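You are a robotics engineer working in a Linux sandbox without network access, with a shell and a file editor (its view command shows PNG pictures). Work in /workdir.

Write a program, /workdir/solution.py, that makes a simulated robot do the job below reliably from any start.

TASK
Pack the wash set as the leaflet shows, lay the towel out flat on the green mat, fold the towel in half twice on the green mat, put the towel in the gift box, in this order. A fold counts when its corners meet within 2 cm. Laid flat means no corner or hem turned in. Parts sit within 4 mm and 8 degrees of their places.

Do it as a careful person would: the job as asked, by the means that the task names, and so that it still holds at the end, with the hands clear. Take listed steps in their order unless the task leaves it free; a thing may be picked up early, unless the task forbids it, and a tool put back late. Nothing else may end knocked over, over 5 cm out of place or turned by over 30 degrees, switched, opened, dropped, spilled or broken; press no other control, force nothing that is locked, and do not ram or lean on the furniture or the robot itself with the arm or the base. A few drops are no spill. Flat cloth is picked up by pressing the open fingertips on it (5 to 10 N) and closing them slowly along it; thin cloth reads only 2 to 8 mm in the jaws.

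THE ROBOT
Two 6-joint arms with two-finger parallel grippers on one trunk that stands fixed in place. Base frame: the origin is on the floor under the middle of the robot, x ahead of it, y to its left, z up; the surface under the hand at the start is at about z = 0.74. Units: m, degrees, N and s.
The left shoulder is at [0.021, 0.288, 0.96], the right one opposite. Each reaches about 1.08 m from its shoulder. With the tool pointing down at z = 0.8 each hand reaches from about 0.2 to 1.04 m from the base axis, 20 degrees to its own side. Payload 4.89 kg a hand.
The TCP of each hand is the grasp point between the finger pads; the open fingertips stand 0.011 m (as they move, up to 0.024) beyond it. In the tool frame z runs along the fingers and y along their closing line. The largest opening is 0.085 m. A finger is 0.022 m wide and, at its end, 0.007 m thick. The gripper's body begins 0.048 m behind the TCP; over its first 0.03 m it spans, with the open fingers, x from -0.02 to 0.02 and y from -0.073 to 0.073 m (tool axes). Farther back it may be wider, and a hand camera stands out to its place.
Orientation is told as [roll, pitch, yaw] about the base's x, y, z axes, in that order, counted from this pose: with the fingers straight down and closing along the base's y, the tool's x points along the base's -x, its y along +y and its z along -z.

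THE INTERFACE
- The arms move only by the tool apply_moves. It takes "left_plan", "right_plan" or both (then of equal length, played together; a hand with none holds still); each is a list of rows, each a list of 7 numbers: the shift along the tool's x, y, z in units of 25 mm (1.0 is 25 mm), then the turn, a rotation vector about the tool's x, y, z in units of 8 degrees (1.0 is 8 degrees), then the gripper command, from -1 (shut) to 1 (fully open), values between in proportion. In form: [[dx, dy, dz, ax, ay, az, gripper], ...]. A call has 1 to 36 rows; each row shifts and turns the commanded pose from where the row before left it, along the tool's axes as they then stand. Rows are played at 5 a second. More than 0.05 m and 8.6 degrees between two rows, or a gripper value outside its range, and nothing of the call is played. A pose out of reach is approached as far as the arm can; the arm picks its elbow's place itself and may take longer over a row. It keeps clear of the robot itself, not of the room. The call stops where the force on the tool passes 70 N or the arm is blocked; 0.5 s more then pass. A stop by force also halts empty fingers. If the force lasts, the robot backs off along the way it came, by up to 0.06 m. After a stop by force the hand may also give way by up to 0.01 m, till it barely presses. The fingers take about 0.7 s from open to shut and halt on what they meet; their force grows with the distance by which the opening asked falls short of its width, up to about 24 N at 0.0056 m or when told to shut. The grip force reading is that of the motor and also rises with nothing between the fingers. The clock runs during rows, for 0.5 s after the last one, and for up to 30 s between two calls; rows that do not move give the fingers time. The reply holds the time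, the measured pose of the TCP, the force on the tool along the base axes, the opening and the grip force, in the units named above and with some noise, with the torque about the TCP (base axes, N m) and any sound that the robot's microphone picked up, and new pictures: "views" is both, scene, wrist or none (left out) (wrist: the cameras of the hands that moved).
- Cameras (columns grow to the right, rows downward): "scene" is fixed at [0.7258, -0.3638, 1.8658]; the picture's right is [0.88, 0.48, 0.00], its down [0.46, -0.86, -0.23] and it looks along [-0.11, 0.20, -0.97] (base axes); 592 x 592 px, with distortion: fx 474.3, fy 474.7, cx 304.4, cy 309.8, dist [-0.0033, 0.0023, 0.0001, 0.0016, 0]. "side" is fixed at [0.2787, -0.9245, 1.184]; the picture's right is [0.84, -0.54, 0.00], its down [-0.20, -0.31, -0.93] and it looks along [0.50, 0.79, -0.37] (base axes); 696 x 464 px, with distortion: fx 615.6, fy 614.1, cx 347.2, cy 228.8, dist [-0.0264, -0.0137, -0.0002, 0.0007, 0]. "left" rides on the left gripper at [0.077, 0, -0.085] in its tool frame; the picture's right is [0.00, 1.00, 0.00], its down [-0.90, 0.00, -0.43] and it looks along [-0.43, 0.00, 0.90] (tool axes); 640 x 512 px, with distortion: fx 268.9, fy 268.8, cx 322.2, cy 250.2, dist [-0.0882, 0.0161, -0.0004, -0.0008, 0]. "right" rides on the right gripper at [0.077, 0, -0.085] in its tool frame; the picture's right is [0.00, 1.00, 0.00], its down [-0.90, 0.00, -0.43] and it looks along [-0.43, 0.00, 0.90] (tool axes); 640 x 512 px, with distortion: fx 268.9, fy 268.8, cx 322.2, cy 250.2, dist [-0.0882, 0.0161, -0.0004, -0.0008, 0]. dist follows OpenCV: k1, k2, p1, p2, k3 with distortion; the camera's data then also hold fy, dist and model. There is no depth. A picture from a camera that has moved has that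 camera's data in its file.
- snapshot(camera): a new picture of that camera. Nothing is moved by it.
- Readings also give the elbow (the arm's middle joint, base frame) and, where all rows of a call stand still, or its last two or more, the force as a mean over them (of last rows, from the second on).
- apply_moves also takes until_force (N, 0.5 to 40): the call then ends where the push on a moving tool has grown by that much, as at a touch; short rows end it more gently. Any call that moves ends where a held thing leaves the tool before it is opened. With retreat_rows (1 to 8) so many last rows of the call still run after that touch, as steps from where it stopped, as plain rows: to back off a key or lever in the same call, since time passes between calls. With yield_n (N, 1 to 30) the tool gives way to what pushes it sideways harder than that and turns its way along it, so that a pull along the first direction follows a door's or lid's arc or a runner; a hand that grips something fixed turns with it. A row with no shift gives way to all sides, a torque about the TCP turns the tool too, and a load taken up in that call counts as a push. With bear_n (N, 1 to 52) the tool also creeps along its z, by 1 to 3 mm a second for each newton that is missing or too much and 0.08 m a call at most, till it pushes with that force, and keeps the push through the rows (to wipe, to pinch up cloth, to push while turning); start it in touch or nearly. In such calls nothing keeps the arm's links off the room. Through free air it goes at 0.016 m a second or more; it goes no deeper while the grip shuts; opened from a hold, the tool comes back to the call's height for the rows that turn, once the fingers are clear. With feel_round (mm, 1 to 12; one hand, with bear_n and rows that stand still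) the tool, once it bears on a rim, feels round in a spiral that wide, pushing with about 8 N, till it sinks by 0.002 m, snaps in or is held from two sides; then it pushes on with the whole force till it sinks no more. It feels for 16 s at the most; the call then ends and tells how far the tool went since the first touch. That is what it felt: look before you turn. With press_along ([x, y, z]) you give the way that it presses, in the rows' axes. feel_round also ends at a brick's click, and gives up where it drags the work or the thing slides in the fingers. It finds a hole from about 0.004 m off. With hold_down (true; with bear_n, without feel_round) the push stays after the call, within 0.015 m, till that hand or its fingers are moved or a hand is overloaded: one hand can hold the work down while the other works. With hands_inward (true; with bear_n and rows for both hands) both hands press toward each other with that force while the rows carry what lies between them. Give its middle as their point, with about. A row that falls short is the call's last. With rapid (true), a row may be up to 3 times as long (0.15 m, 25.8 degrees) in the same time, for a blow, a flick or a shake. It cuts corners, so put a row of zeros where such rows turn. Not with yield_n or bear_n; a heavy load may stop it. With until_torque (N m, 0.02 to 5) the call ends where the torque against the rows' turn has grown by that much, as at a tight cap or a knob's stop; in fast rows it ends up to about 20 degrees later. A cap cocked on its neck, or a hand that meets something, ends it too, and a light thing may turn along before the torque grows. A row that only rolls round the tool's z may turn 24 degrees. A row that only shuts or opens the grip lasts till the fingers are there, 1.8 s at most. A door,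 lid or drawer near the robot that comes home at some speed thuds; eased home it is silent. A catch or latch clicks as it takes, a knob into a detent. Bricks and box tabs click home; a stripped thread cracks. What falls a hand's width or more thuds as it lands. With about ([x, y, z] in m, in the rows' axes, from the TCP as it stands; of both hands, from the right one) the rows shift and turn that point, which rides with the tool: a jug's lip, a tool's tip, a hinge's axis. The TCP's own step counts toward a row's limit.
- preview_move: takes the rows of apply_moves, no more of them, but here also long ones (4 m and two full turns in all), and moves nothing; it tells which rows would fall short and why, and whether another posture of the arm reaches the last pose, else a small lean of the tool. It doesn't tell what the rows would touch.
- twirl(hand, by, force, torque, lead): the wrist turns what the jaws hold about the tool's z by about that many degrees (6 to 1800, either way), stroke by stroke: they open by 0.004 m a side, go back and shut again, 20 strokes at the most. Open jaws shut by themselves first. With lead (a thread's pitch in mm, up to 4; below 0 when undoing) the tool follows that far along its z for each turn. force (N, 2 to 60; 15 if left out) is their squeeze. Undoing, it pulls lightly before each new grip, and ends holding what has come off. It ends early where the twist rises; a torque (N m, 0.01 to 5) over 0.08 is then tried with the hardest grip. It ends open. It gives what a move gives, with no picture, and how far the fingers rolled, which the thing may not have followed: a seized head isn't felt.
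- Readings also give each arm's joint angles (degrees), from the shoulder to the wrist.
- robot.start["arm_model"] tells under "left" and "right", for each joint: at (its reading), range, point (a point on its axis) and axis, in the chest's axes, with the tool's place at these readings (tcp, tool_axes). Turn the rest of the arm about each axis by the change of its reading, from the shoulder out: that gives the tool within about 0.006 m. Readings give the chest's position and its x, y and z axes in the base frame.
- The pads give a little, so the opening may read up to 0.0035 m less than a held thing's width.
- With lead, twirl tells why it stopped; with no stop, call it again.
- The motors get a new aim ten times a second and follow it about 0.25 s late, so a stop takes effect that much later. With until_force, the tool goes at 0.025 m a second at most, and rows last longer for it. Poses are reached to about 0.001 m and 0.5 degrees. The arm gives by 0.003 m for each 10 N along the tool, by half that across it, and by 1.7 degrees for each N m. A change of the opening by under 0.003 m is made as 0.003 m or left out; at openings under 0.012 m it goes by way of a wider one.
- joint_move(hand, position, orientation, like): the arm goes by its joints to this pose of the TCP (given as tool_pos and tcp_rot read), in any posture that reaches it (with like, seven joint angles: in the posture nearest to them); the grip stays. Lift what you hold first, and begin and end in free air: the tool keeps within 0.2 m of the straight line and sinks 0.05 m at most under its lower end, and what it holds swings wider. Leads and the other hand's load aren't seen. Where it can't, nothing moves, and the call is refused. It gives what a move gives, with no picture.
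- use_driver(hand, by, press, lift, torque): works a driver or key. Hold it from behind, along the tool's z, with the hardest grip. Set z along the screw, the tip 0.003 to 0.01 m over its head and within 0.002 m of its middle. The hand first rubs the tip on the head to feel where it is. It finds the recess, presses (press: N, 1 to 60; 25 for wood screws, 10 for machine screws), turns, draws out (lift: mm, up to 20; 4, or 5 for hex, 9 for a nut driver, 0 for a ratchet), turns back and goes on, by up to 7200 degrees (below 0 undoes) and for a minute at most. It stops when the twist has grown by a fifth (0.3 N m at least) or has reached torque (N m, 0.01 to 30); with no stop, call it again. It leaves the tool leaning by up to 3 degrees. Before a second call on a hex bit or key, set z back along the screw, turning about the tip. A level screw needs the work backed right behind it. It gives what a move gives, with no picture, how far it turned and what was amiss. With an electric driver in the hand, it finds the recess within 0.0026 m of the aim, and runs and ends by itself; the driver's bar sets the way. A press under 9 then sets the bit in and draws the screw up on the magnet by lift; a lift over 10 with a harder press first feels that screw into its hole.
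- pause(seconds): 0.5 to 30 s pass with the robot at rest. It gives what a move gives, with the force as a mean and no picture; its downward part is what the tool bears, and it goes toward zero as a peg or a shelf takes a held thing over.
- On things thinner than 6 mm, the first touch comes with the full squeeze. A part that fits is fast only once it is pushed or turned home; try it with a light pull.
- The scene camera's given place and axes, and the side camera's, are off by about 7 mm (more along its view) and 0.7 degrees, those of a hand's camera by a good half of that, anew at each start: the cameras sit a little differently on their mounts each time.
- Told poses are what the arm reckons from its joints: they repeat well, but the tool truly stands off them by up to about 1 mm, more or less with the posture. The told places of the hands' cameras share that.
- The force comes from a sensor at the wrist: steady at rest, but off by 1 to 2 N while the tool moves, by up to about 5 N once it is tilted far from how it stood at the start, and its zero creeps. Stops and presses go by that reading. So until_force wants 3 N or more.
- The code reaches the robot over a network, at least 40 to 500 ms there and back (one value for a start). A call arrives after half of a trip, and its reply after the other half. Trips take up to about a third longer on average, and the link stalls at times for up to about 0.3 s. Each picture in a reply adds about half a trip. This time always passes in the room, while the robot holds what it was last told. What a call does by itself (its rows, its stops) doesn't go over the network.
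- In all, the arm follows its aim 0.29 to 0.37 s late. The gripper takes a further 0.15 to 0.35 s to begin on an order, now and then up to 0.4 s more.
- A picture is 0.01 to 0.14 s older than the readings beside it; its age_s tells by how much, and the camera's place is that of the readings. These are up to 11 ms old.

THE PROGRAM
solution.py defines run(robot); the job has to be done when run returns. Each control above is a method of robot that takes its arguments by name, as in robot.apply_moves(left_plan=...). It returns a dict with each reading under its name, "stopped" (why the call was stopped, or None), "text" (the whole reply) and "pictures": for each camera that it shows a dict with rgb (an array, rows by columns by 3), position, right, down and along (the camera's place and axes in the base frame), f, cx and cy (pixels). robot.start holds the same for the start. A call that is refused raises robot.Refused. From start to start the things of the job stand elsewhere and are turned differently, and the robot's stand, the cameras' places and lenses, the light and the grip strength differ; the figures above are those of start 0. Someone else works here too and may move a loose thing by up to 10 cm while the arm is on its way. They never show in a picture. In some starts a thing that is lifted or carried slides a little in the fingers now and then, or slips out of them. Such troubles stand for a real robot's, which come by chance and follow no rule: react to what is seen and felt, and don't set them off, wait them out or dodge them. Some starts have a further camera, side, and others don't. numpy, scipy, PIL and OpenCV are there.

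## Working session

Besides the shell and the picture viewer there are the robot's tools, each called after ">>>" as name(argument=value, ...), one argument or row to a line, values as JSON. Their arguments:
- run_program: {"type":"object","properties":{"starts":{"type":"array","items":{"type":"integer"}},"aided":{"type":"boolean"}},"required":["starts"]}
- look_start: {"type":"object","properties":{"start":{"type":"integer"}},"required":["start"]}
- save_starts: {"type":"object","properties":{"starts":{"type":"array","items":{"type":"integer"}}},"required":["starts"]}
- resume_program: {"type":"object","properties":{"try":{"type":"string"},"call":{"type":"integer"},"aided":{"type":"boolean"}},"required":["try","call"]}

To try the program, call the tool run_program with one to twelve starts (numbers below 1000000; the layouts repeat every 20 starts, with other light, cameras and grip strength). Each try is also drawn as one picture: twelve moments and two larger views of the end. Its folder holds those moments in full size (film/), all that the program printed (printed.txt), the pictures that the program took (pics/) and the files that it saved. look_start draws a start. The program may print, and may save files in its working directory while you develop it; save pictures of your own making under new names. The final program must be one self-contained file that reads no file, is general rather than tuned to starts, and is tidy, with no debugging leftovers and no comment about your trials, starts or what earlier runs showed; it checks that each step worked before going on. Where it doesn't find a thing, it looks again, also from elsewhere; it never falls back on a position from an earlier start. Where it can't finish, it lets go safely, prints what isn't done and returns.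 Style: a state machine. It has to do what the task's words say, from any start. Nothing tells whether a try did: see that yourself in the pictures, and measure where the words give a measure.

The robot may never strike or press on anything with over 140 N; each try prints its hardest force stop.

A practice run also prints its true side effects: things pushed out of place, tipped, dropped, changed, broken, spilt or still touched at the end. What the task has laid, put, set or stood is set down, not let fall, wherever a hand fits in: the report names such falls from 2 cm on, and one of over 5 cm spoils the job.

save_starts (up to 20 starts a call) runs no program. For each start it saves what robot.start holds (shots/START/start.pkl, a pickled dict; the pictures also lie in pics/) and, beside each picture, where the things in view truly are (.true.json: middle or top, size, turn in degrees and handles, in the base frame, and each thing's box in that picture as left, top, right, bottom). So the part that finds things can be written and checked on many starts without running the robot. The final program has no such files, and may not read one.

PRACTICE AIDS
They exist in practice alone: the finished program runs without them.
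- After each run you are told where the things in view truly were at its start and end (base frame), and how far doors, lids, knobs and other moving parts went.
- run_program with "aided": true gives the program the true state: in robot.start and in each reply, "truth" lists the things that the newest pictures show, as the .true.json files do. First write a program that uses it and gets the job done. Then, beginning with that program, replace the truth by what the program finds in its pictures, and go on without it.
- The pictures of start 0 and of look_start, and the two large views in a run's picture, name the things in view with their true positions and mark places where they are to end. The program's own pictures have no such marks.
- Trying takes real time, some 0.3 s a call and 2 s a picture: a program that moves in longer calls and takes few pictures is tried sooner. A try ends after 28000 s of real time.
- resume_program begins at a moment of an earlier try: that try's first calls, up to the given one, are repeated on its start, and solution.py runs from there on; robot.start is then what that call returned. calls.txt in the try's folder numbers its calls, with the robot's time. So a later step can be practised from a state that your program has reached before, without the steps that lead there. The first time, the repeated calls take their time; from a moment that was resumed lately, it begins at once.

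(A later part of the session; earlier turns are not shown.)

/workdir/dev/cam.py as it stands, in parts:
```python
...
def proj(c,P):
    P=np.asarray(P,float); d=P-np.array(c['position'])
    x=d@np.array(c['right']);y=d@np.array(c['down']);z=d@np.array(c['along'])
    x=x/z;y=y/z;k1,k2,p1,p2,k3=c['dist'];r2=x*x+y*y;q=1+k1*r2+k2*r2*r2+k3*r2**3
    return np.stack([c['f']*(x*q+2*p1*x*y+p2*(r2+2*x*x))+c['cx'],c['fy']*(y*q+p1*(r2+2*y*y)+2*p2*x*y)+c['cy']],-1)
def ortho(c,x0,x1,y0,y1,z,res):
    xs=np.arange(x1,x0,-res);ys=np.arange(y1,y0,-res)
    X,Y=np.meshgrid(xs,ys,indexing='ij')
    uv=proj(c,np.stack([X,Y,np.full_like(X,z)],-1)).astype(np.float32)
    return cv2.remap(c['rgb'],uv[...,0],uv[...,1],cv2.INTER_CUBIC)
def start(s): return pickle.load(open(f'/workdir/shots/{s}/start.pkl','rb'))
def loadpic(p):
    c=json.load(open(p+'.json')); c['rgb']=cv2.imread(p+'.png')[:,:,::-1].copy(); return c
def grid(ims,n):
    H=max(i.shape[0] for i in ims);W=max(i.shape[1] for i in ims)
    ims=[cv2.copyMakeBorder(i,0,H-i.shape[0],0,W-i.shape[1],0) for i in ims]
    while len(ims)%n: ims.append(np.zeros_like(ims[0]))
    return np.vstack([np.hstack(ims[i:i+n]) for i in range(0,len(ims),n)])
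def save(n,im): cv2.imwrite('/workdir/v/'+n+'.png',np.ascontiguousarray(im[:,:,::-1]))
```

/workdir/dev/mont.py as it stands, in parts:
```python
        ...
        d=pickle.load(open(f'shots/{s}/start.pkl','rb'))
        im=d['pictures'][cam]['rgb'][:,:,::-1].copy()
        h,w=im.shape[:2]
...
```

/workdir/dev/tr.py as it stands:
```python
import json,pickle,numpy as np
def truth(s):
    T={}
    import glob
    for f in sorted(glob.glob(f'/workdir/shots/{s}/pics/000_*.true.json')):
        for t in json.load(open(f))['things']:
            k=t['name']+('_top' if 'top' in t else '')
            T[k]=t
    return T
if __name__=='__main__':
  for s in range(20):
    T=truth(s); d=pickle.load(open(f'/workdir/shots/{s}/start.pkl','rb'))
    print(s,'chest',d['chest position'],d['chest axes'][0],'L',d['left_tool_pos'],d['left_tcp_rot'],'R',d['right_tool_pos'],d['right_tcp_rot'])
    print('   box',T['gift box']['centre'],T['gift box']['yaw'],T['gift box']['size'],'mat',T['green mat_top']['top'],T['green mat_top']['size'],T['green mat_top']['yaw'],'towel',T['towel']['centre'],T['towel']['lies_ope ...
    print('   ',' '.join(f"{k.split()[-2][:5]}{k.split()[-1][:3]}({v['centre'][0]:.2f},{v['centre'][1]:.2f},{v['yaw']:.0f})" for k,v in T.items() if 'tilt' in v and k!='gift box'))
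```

View /workdir/v/all.png

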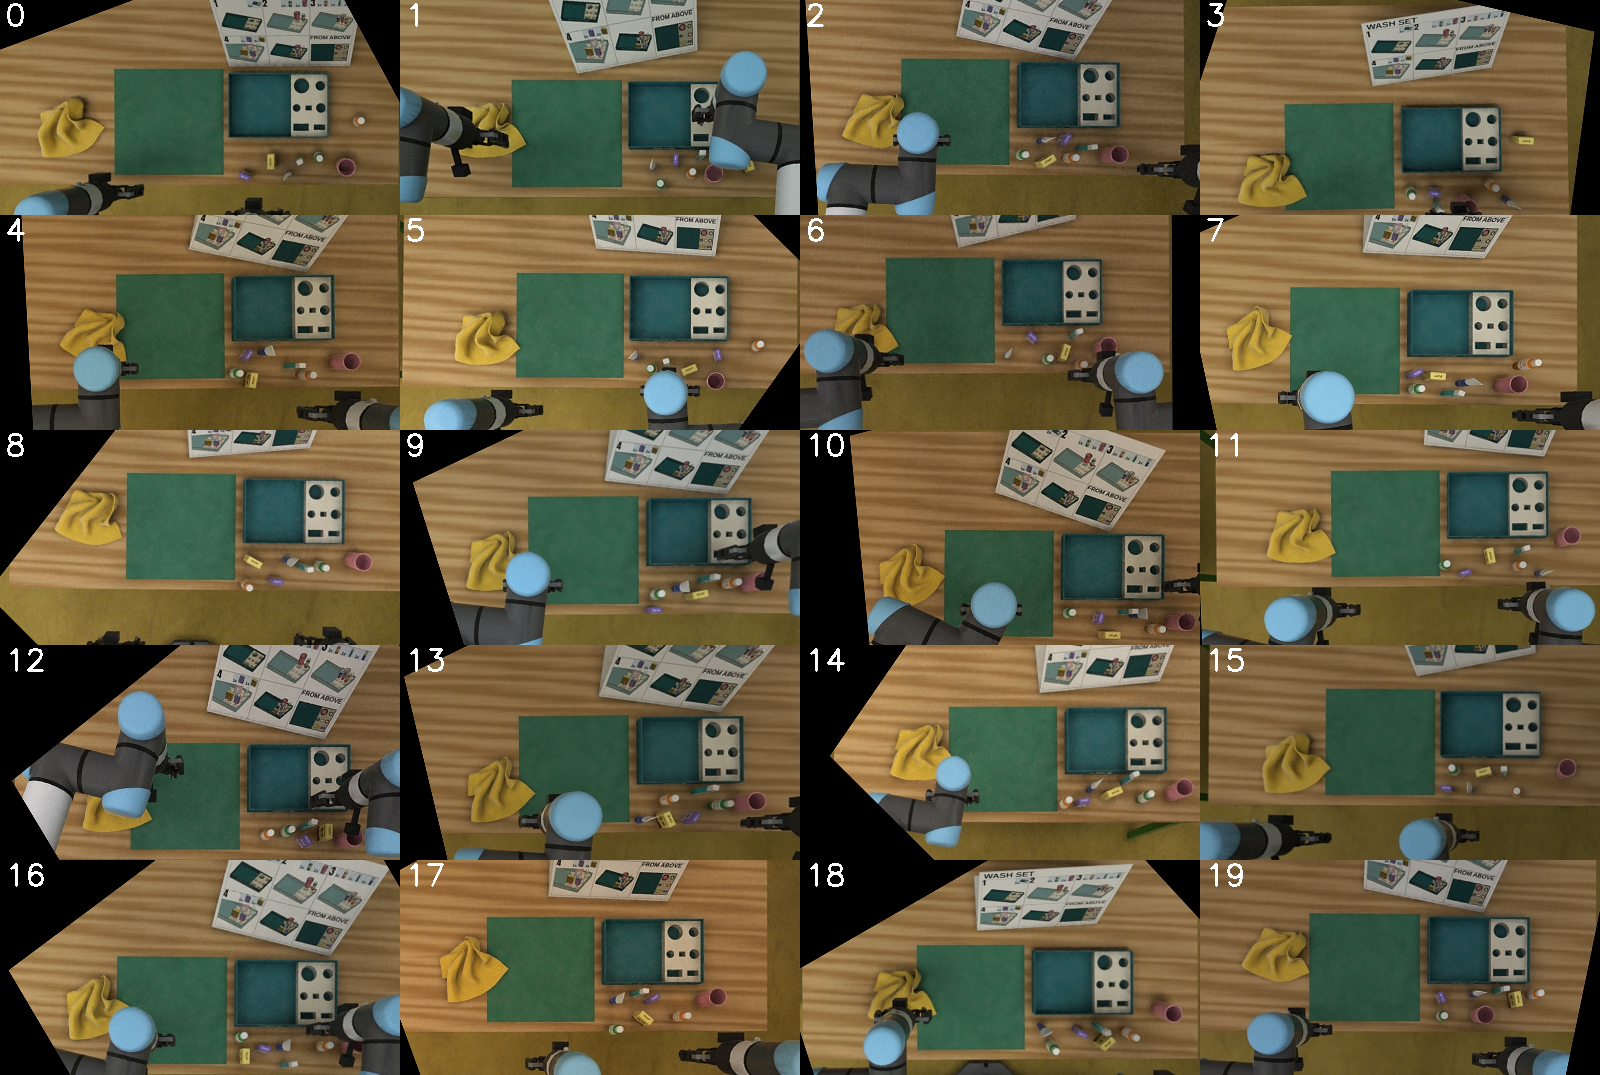

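View /workdir/v/leaf.png

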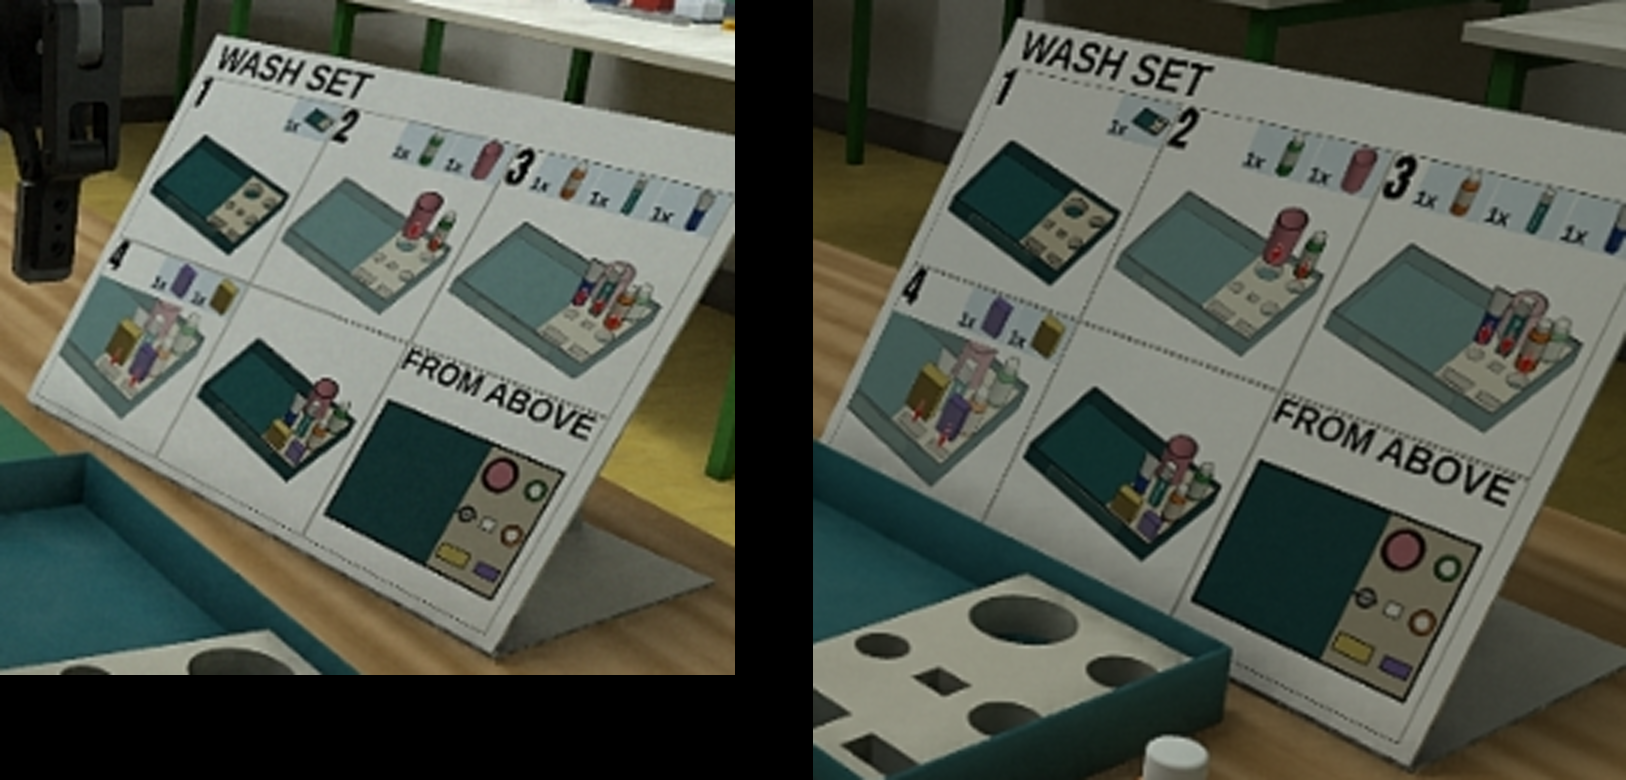

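```bash
cd /workdir/dev; python3 - <<'E'
from cam import *
from tr import truth
ims=[]
for s in range(20):
    T=truth(s)['towel'];cx,cy,_=T['centre'];r=0.0009;h=0.16
    st=start(s)
    c=st['pictures']['scene']
    im=ortho(c,cx-h,cx+h,cy-h,cy+h,0.75,r)
    for i,p in enumerate(T['own_corners']):
        q=(int((cy+h-p[1])/r),int((cx+h-p[0])/r))
        cv2.circle(im,q,4,(255,0,0),-1);cv2.putText(im,f"{i}:{(p[2]-.74)*1000:.0f}",q,0,.5,(255,255,255),1)
    cv2.putText(im,str(s),(5,25),0,1,(255,255,255),2); ims.append(im)
save('tow',grid(ims,5))
ims=[]
for s in range(20):
    T=truth(s);b=np.array(T['gift box_top']['top'])
    st=start(s)
    c=st['pictures']['side']
    u,v=proj(c,b+[0.27,0.0,0.1]).astype(int)
    im=cv2.copyMakeBorder(c['rgb'],200,200,200,200,0)[v+200-100:v+200+120,u+200-130:u+200+130]
    ims.append(cv2.resize(im,None,fx=1.3,fy=1.3,interpolation=cv2.INTER_CUBIC))
save('leafs',grid(ims,5))
E
```

```text
(no output)
```

View /workdir/v/tow.png

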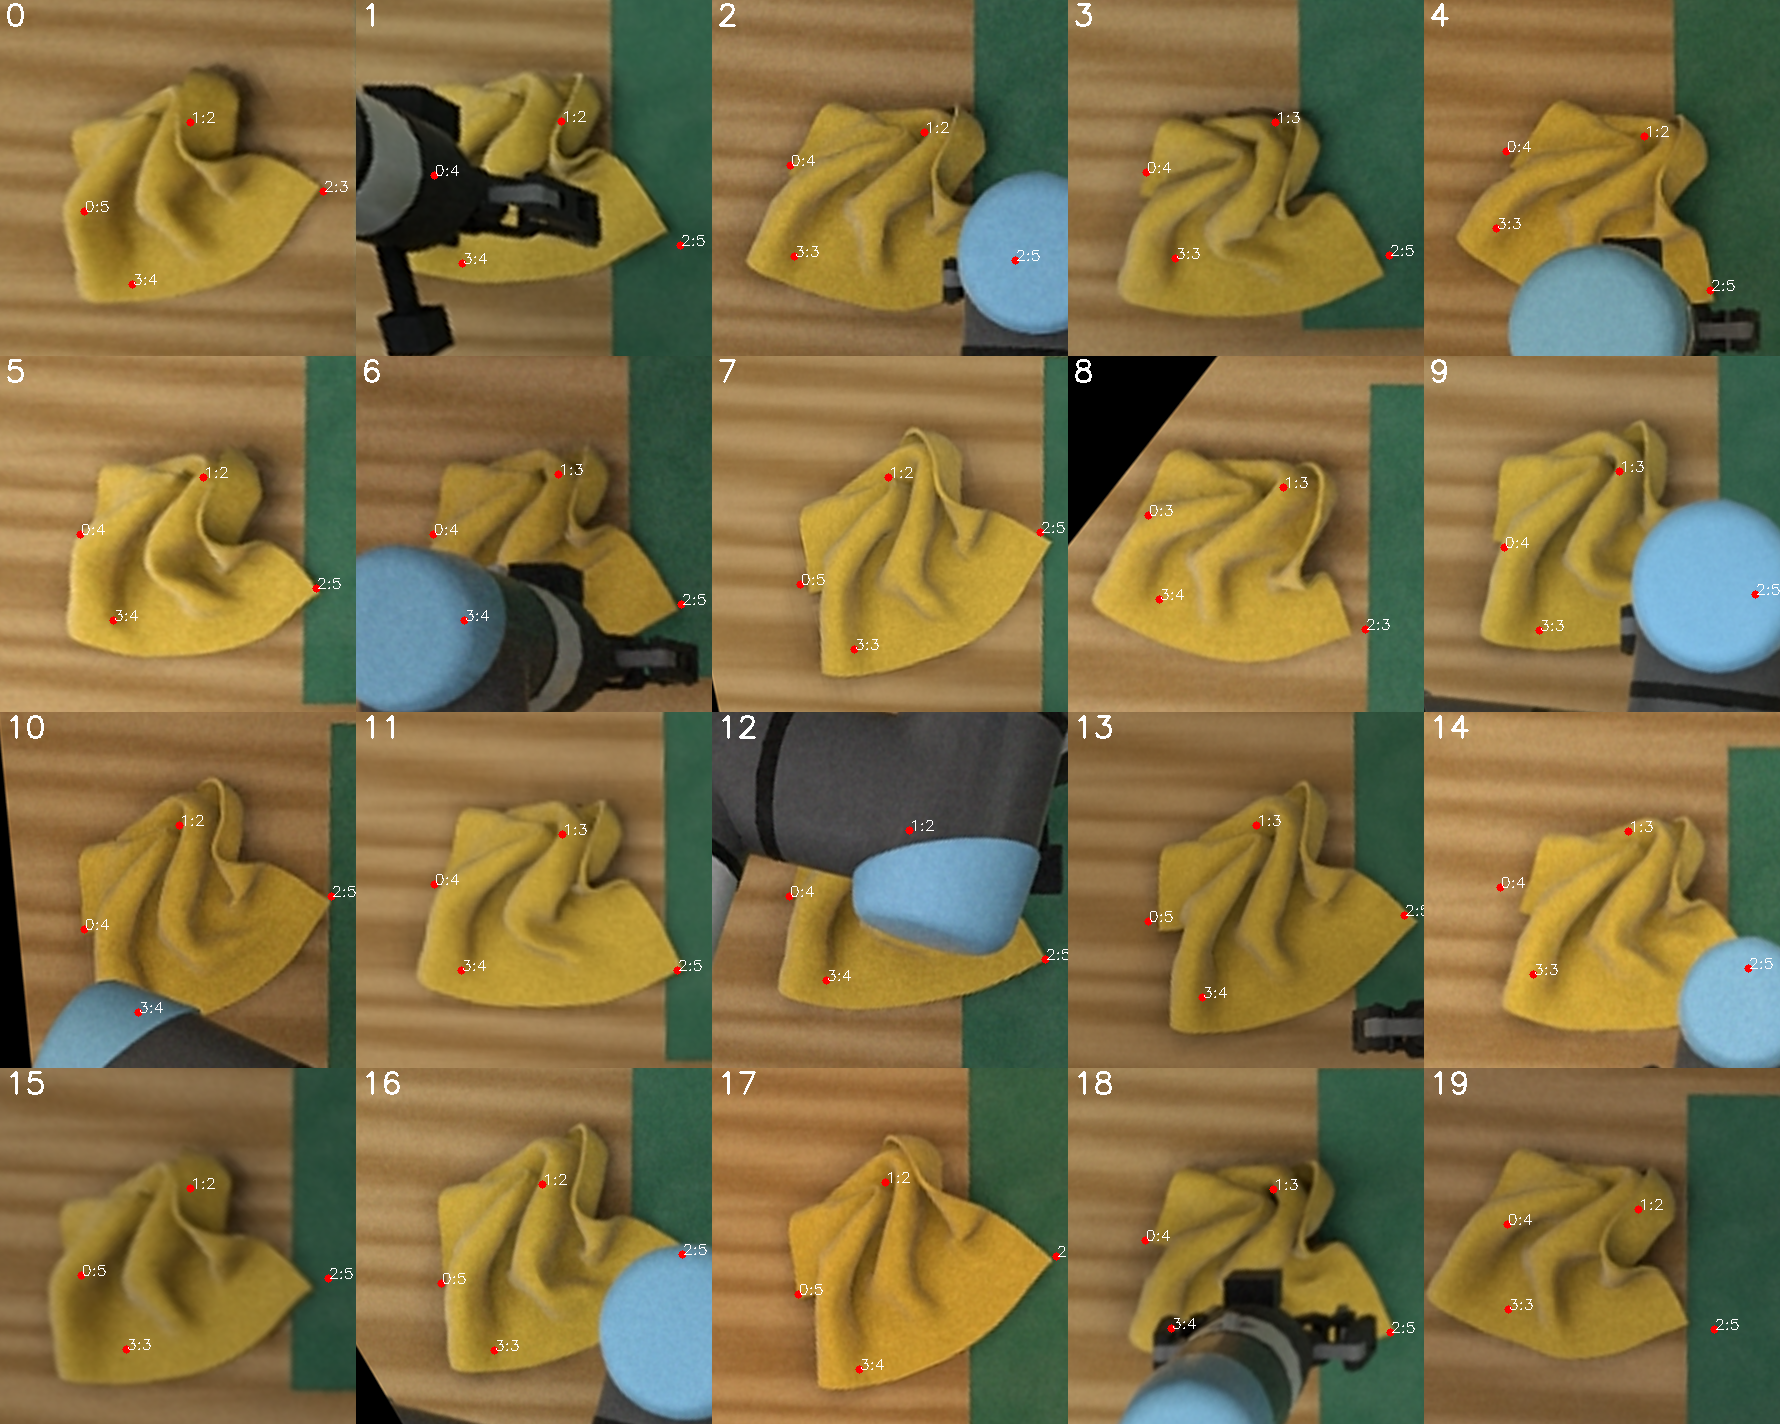

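View /workdir/v/leafs.png

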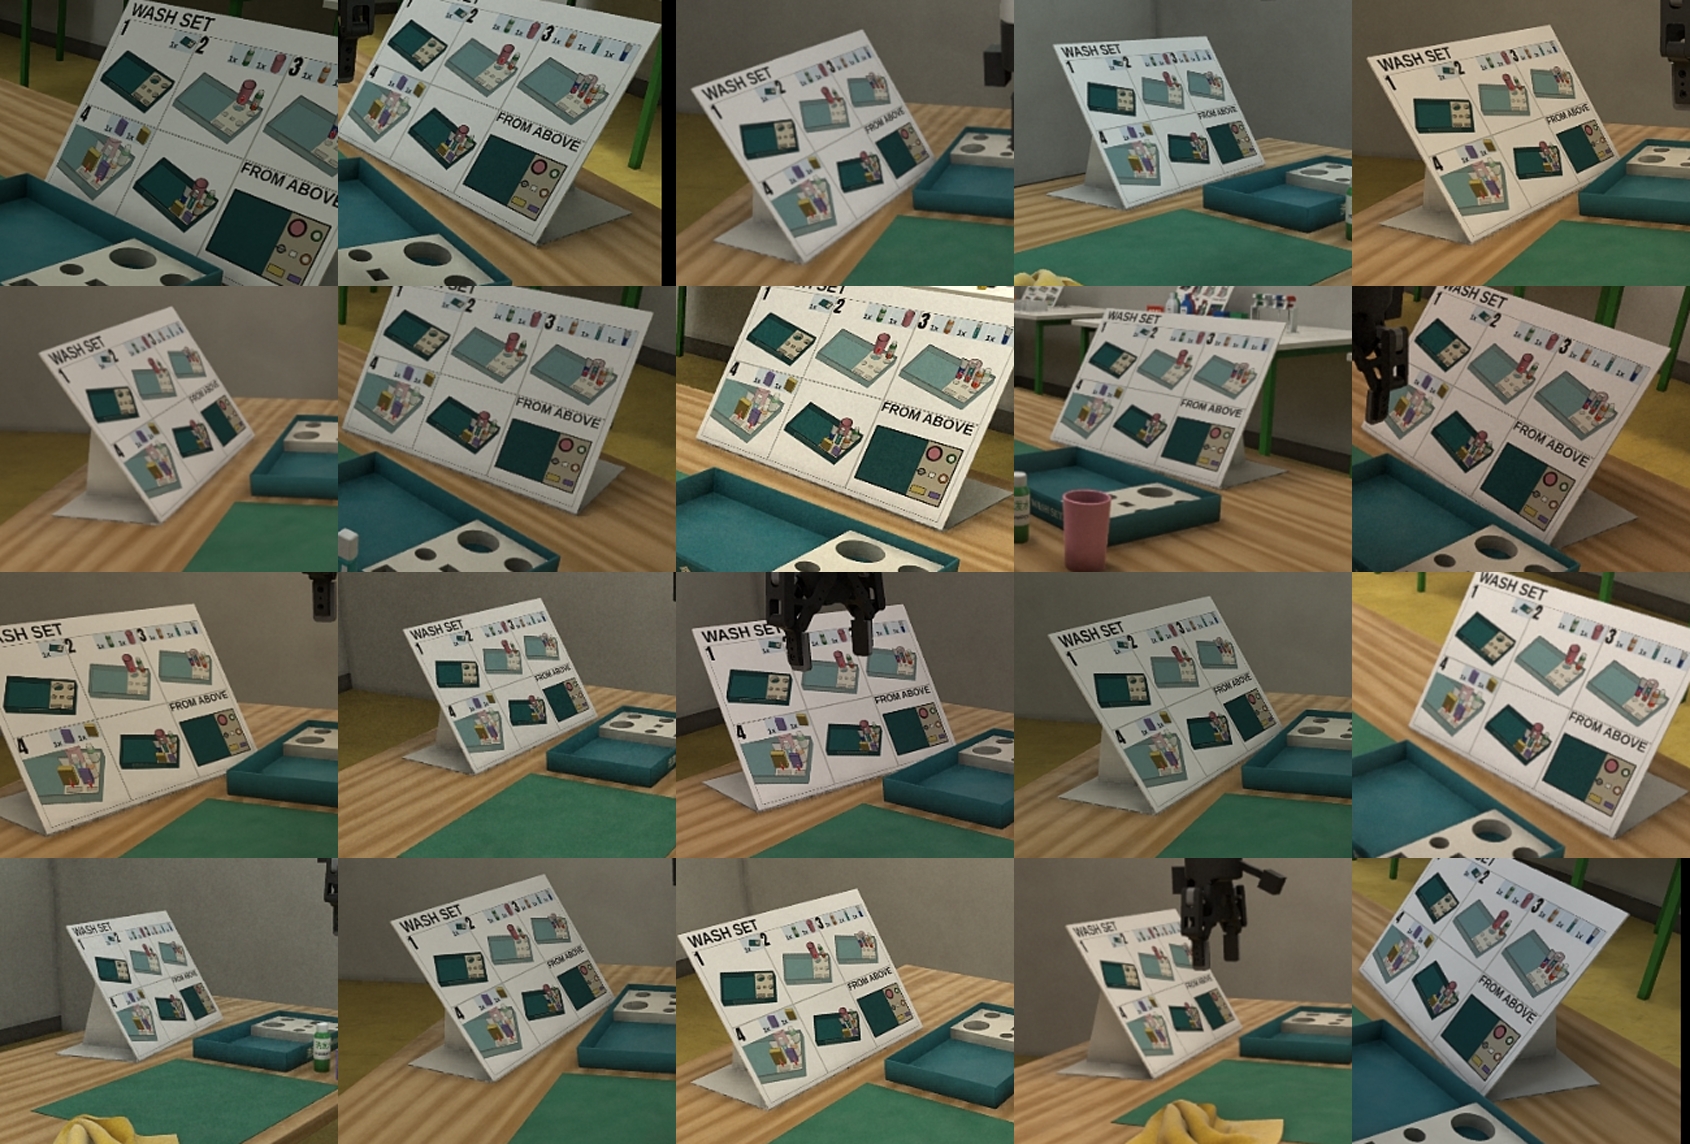

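```bash
cd /workdir/dev; cat > base0.py <<'E'
import math, time, pickle
import cv2
import numpy as np
from scipy.spatial.transform import Rotation

DOWN = np.diag([-1.0, 1.0, -1.0])
def rpy(a): return Rotation.from_euler('xyz', a, degrees=True).as_matrix() @ DOWN
def grip_cmd(w): return float(np.clip(w / 0.085 * 2 - 1, -1, 1))

class Bot:
    def __init__(s, robot):
        s.r = robot; s.last = robot.start
        s.grip = {h: (0.085 if robot.start[h+'_finger_gap']>0.08 else (0 if robot.start[h+'_finger_gap']<0.012 else robot.start[h+'_finger_gap'])) for h in ('left','right')}
        s.t0=time.time()
    def pose(s, h): return np.array(s.last[h + '_tool_pos']), rpy(s.last[h + '_tcp_rot'])
    def log(s,tag,hs):
        L=s.last
        print(f"[{tag}] t={L['t']:.1f} real={time.time()-s.t0:.0f}", *[f"{h[0]} p={L[h+'_tool_pos']} r={L[h+'_tcp_rot']} F={L[h+'_force']} gap={L[h+'_finger_gap']} gf={L[h+'_grip_force']}" for h in hs], L['stopped'] or '')
    def move(s, *segs, tag='', **kw):
        """seg: dict(left=(p,R,w), right=..., v=speed, n=rows)"""
        hs = [h for h in ('left', 'right') if any(h in g for g in segs)]
        cur = {h: list(s.pose(h)) + [s.grip[h]] for h in hs}
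        rows = {h: [] for h in hs}
        for g in segs:
            n = g.get('n', 1); st = {}
            for h in hs:
                p, R, w = [c if t is None else t for c, t in zip(cur[h], g.get(h, (None,) * 3))]
                p = np.asarray(p, float)
                rv = Rotation.from_matrix(cur[h][1].T @ R).as_rotvec()
                n = max(n, math.ceil(np.linalg.norm(p - cur[h][0]) / (g.get('v', 0.2) / 5)), math.ceil(np.degrees(np.linalg.norm(rv)) / 8.4))
                st[h] = (p, R, w, rv)
            for h in hs:
                p, R, w, rv = st[h]; p0, R0, w0 = cur[h]
                for i in range(n):
                    Ri = R0 @ Rotation.from_rotvec(rv * i / n).as_matrix()
                    rows[h].append([*(Ri.T @ (p - p0) / n / 0.025), *(np.degrees(rv) / n / 8), grip_cmd(w0 + (w - w0) * (i + 1) / n)])
                cur[h] = [p, R, w]
        N = len(rows[hs[0]]); views = kw.pop('views', None)
        for i in range(0, N, 36):
            a = {h + '_plan': [[float(x) for x in r] for r in rows[h][i:i + 36]] for h in hs}
            if views and i + 36 >= N: a['views'] = views
            s.last = s.r.apply_moves(**a, **kw)
            if s.last['stopped']: break
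        for h in hs: s.grip[h] = cur[h][2]
        s.log(tag,hs)
        return s.last
    def snap(s,c): return s.r.snapshot(camera=c)['pictures'][c]
def thing(rep,name):
    T=rep.get('truth',[])
    if isinstance(T,dict): T=T['things']
    for t in T:
        if t['name']==name: return t
E
cat > e1.py <<'E'
def run(robot):
    b=Bot(robot)
    print(robot.start['truth'])
    box=np.array([0.825,-0.28-0.105,0.77])
    for yaw,off,z in ((0,(0,0),0.88),(90,(0,0),0.88),(-90,(0,0),0.88),(0,(-0.2,0.0),0.92),(0,(-0.2,0.13),0.92)):
        b.move(dict(right=([box[0]+off[0],box[1]+off[1],0.95],rpy([0,0,yaw]),0.085)),dict(right=([box[0]+off[0],box[1]+off[1],z],None,None)),dict(right=(None,None,None),n=2),views='wrist',tag='look')
    print(b.last['text'])
    print(robot.preview_move(right_plan=[[-16,0,0,0,0,0,1]]))
    b.move(dict(right=([0.45,-0.5,1.05],rpy([0,0,0]),0.085)),tag='park')
    T=thing(robot.start,'towel'); c=np.array(T['own_corners'][2]); m=np.array(T['centre'])
    u=m-c;u[2]=0;u/=np.linalg.norm(u)
    p=c+u*0.025
    yaw=np.degrees(np.arctan2(u[1],u[0]))-90
    R=rpy([0,0,yaw])
    b.move(dict(left=([p[0],p[1],0.9],R,0.04)),dict(left=([p[0],p[1],0.78],R,0.04)),views='wrist',tag='above')
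    b.move(dict(left=([p[0],p[1],0.745],R,0.04),v=0.025),until_force=5,tag='touch')
    print(b.last['text'])
    b.move(dict(left=(None,None,0.0),n=10),dict(left=(None,None,0.0),n=3),bear_n=7,views='wrist',tag='pinch')
    print(b.last['text'])
    b.move(dict(left=([p[0],p[1],0.85],R,0),v=0.1),views='wrist',tag='lift')
    b.snap('side')
    b.move(dict(left=([p[0],p[1],1.22],R,0),v=0.15),dict(left=(None,None,None),n=5),views='both',tag='lift')
    b.snap('side')
    print(thing(b.last,'towel'))
E
cat base0.py e1.py > ../solution.py
```

```text
(no output)
```

>>> run_program(
  starts=[0],
  aided=true,
)

```text
start 0: the program ran to its end; ended at 37 s after 14 calls; force stops 0; side effects: ws towel is still touched; picture: runs/002_start0/film.png
truly, at the start (base frame, m): tooth mug middle [0.62, -0.503, 0.785], turned -72.0 degrees; shampoo bottle middle [0.649, -0.417, 0.786], turned 130.0 degrees; shower gel bottle middle [0.771, -0.551, 0.786], turned -139.0 degrees; toothpaste tube middle [0.59, -0.313, 0.793], turned 129.0 degrees; travel toothbrush middle [0.639, -0.353, 0.797], turned -66.0 degrees; guest soap middle [0.636, -0.257, 0.773], turned 0.0 degrees; floss pack middle [0.585, -0.167, 0.769], turned 69.0 degrees; towel middle [0.763, 0.457, 0.759], its own corners [[0.733, 0.541, 0.745], [0.813, 0.446, 0.742], [0.751, 0.326, 0.743], [0.667, 0.498, 0.744]], 35% lying open; green mat top [0.77, 0.105, 0.742], turned -90.0 degrees; gift box top [0.825, -0.218, 0.744], turned -90.0 degrees; gift box middle [0.825, -0.28, 0.76], turned -90.0 degrees
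truly, at the end (base frame, m): tooth mug middle [0.62, -0.503, 0.785], turned -72.0 degrees; shampoo bottle middle [0.649, -0.417, 0.786], turned 130.0 degrees; shower gel bottle middle [0.771, -0.551, 0.786], turned -139.0 degrees; toothpaste tube middle [0.59, -0.313, 0.793], turned 129.0 degrees; travel toothbrush middle [0.639, -0.353, 0.797], turned -66.0 degrees; guest soap middle [0.636, -0.257, 0.773], turned 0.0 degrees; floss pack middle [0.585, -0.167, 0.769], turned 69.0 degrees; towel middle [0.758, 0.349, 0.996], its own corners [[0.732, 0.31, 0.801], [0.786, 0.285, 0.956], [0.752, 0.336, 1.187], [0.736, 0.358, 0.919]], 11% lying open; green mat top [0.77, 0.105, 0.742], turned -90.0 degrees; gift box top [0.825, -0.218, 0.744], turned -90.0 degrees
 the tool changed by as much as was asked; the commanded pose now lies on the row's line, as far along as the tool got
t: 25.7
left_tool_pos: [0.7537, 0.351, 0.7667]
left_tcp_rot: [0.0, -0.1, -5.3]
left_force: [0.0, 0.1, 1.9]
left_ft_torque: [0.05, 0.02, 0.04]
left_finger_gap: 0.04
left_grip_force: 0.2
left_joint angles: [-5.4, 43.3, 0.0, 88.5, 131.8, 90.0, -10.7]
left_elbow: [0.3512, 0.4401, 1.2691]
right_tool_pos: [0.4508, -0.5009, 1.0493]
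right_tcp_rot: [0.1, -0.2, 0.3]
right_force: [-0.3, -0.8, 0.1]
right_ft_torque: [0.1, -0.02, 0.0]
right_finger_gap: 0.0853
right_grip_force: 0.0
right_joint angles: [-31.4, -14.8, 0.0, 116.6, 101.9, 89.9, -31.7]
right_elbow: [-0.0291, -0.3571, 1.3712]
left joints allow a turn about the tool's z of: [160.0, -180.0]
chest position: [0.0001, 0.0, 0.9599]
chest axes: [[1.0, 0.0, 0.0001], [0.0, 1.0, 0.0], [-0.0001, 0.0, 1.0]]
stopped in row 5 (left hand): the force on the tool changed by as much as was asked; the commanded pose now lies on the row's line, as far along as the tool got
[pinch] t=30.4 real=61 l p=[0.7536, 0.3519, 0.7679] r=[0.0, -0.3, -5.1] F=[0.3, 1.3, 7.9] gap=0.0032 gf=23.6 
t: 30.4
left_tool_pos: [0.7536, 0.3519, 0.7679]
left_tcp_rot: [0.0, -0.3, -5.1]
left_force: [0.3, 1.3, 7.9]
left_mean force: [0.35, 1.14, 7.28]
left_ft_torque: [0.03, 0.02, 0.0]
left_finger_gap: 0.0032
left_grip_force: 23.6
left_joint angles: [-5.5, 43.1, 0.0, 88.6, 132.0, 89.9, -10.7]
left_elbow: [0.3502, 0.441, 1.2701]
right_tool_pos: [0.4506, -0.501, 1.0493]
right_tcp_rot: [0.1, -0.2, 0.3]
right_force: [-0.2, -0.7, 0.2]
right_mean force: [-0.25, -0.74, -0.04]
right_ft_torque: [0.08, -0.01, -0.01]
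right_finger_gap: 0.0853
right_grip_force: 0.1
right_joint angles: [-31.4, -14.8, 0.0, 116.6, 101.9, 89.9, -31.7]
right_elbow: [-0.0291, -0.3571, 1.3712]
left joints allow a turn about the tool's z of: [160.0, -180.0]
chest position: [-0.0001, -0.0001, 0.9599]
chest axes: [[1.0, 0.0, 0.0002], [0.0, 1.0, 0.0001], [-0.0002, -0.0001, 1.0]]
[lift] t=32.1 real=70 l p=[0.753, 0.3504, 0.8461] r=[-0.1, 0.5, -5.2] F=[-0.1, 0.5, -0.5] gap=0.0029 gf=23.9 
[lift] t=36.5 real=90 l p=[0.7525, 0.3495, 1.2202] r=[0.0, 0.0, -5.3] F=[0.2, 0.3, -1.1] gap=0.0029 gf=24.1 
{'name': 'towel', 'centre': [0.763, 0.352, 0.996], 'corners': [[0.812, 0.381, 0.924], [0.741, 0.421, 0.915], [0.723, 0.338, 1.105], [0.787, 0.294, 0.966]], 'top_z': 1.2, 'own_corners': [[0.753, 0.313, 0.8], [0.779, 0.294, 0.954], [0.752, 0.336, 1.187], [0.744, 0.36, 0.919]], 'lies_open': 0.11}
```

```bash
cd /workdir/runs/002_start0; ls . pics film; cut -c1-330 printed.txt | grep -v '^left_\|^right_\|^chest' | head -30; cat calls.txt | cut -c1-200
```

```text
.:
calls.txt
film
film.png
pics
printed.txt
solution.py

film:
00_0s.png
01_7s.png
02_7s.png
03_13s.png
04_19s.png
05_19s.png
06_24s.png
07_24s.png
08_30s.png
09_36s.png
10_36s.png
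11_37s.png

pics:
000_left.json
000_left.png
000_right.json
000_right.png
000_scene.json
000_scene.png
000_side.json
000_side.png
001_right.json
001_right.png
002_right.json
002_right.png
004_right.json
004_right.png
006_right.json
006_right.png
007_right.json
007_right.png
011_left.json
011_left.png
014_left.json
014_left.png
016_left.json
016_left.png
017_side.json
017_side.png
018_left.json
018_left.png
018_scene.json
018_scene.png
019_side.json
019_side.png
[{'name': 'tooth mug', 'centre': [0.62, -0.503, 0.785], 'size': [0.058, 0.057, 0.09], 'yaw': -72.0, 'tilt': 0, 'foot_top_z': [0.74, 0.83]}, {'name': 'shampoo bottle', 'centre': [0.649, -0.417, 0.786], 'size': [0.032, 0.032, 0.092], 'yaw': 130.0, 'tilt': 0, 'foot_top_z': [0.74, 0.832]}, {'name': 'shower gel bottle', 'centre': [0.
[look] t=3.3 real=5 r p=[0.8256, -0.3855, 0.8803] r=[0.0, 0.0, 0.0] F=[-0.1, -0.1, 0.2] gap=0.0853 gf=0.0 
[look] t=7.0 real=11 r p=[0.8247, -0.3849, 0.8793] r=[0.0, 0.0, 89.8] F=[-0.3, -0.3, 0.5] gap=0.0853 gf=0.0 
[look] t=12.9 real=20 r p=[0.8248, -0.3847, 0.8805] r=[0.0, -0.1, -89.7] F=[0.1, -0.3, -0.1] gap=0.0853 gf=0.0 
[look] t=16.4 real=25 r p=[0.6248, -0.3842, 0.919] r=[0.0, 0.0, -0.2] F=[-0.2, 0.4, 0.3] gap=0.0853 gf=0.0 
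[look] t=18.6 real=29 r p=[0.6247, -0.2557, 0.9202] r=[0.0, 0.1, -0.2] F=[-0.5, -0.4, 0.7] gap=0.0853 gf=0.1 
t: 18.6
right joints allow a turn about the tool's z of: [170.0, -170.0]
{'stopped': None, 'text': 'right hand would fall short: row 1 (row 1: joint 3 at its end (1 is at the shoulder); short by 0.077 m and 0.0 degrees; no clear posture reaches the last pose from here)', 'right hand would fall short': 'row 1 (row 1: joint 3 at its end (1 is at the shoulder); short by 0.077 m and 0.0 degrees; no clear
[park] t=21.2 real=33 r p=[0.4508, -0.5009, 1.0491] r=[0.2, -0.4, 0.3] F=[-0.8, -0.4, 0.3] gap=0.0853 gf=0.0 
[above] t=24.1 real=38 l p=[0.7532, 0.3511, 0.7807] r=[0.0, -0.1, -5.3] F=[0.1, 0.2, -0.4] gap=0.04 gf=0.0 
[touch] t=25.7 real=43 l p=[0.7537, 0.351, 0.7667] r=[0.0, -0.1, -5.3] F=[0.0, 0.1, 1.9] gap=0.04 gf=0.2 stopped in row 5 (left hand): the force on the tool changed by as much as was asked; the commanded pose now lies on the row's line, as far along as the tool got
t: 25.7
left joints allow a turn about the tool's z of: [160.0, -180.0]
stopped in row 5 (left hand): the force on the tool changed by as much as was asked; the commanded pose now lies on the row's line, as far along as the tool got
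[pinch] t=30.4 real=61 l p=[0.7536, 0.3519, 0.7679] r=[0.0, -0.3, -5.1] F=[0.3, 1.3, 7.9] gap=0.0032 gf=23.6 
t: 30.4
left joints allow a turn about the tool's z of: [160.0, -180.0]
[lift] t=32.1 real=70 l p=[0.753, 0.3504, 0.8461] r=[-0.1, 0.5, -5.2] F=[-0.1, 0.5, -0.5] gap=0.0029 gf=23.9 
[lift] t=36.5 real=90 l p=[0.7525, 0.3495, 1.2202] r=[0.0, 0.0, -5.3] F=[0.2, 0.3, -1.1] gap=0.0029 gf=24.1 
{'name': 'towel', 'centre': [0.763, 0.352, 0.996], 'corners': [[0.812, 0.381, 0.924], [0.741, 0.421, 0.915], [0.723, 0.338, 1.105], [0.787, 0.294, 0.966]], 'top_z': 1.2, 'own_corners': [[0.753, 0.313, 0.8], [0.779, 0.294, 0.954], [0.752, 0.336, 1.187], [0.744, 0.36, 0.919]], 'lies_open': 0.11}
1 3.3 s apply_moves
2 7.0 s apply_moves
3 12.9 s apply_moves
4 16.4 s apply_moves
5 18.6 s apply_moves
6 18.7 s preview_move
7 21.2 s apply_moves
8 24.1 s apply_moves
9 25.7 s apply_moves
10 30.4 s apply_moves
11 32.1 s apply_moves
12 32.2 s snapshot
13 36.5 s apply_moves
14 36.6 s snapshot
```

View /workdir/runs/002_start0/film.png

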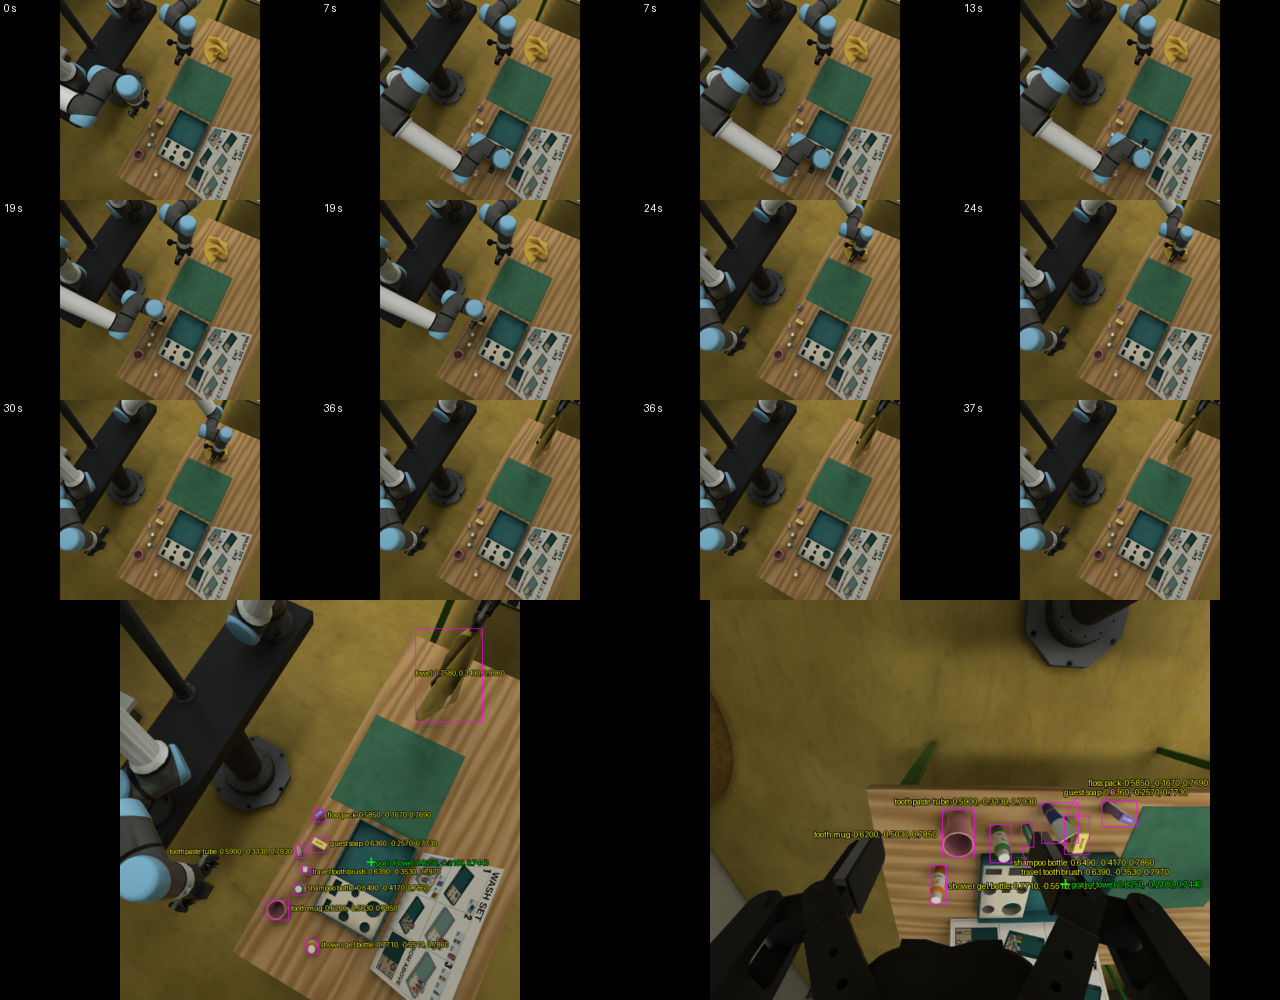

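```bash
cd /workdir/dev; python3 - <<'E'
from cam import *
P='/workdir/runs/002_start0/pics/'
save('a',grid([loadpic(P+n)['rgb'] for n in ['001_right','002_right','004_right','006_right','007_right']],3))
save('b',grid([loadpic(P+n)['rgb'] for n in ['011_left','014_left','016_left','017_side','018_left','019_side']],3))
E
```

```text
(no output)
```

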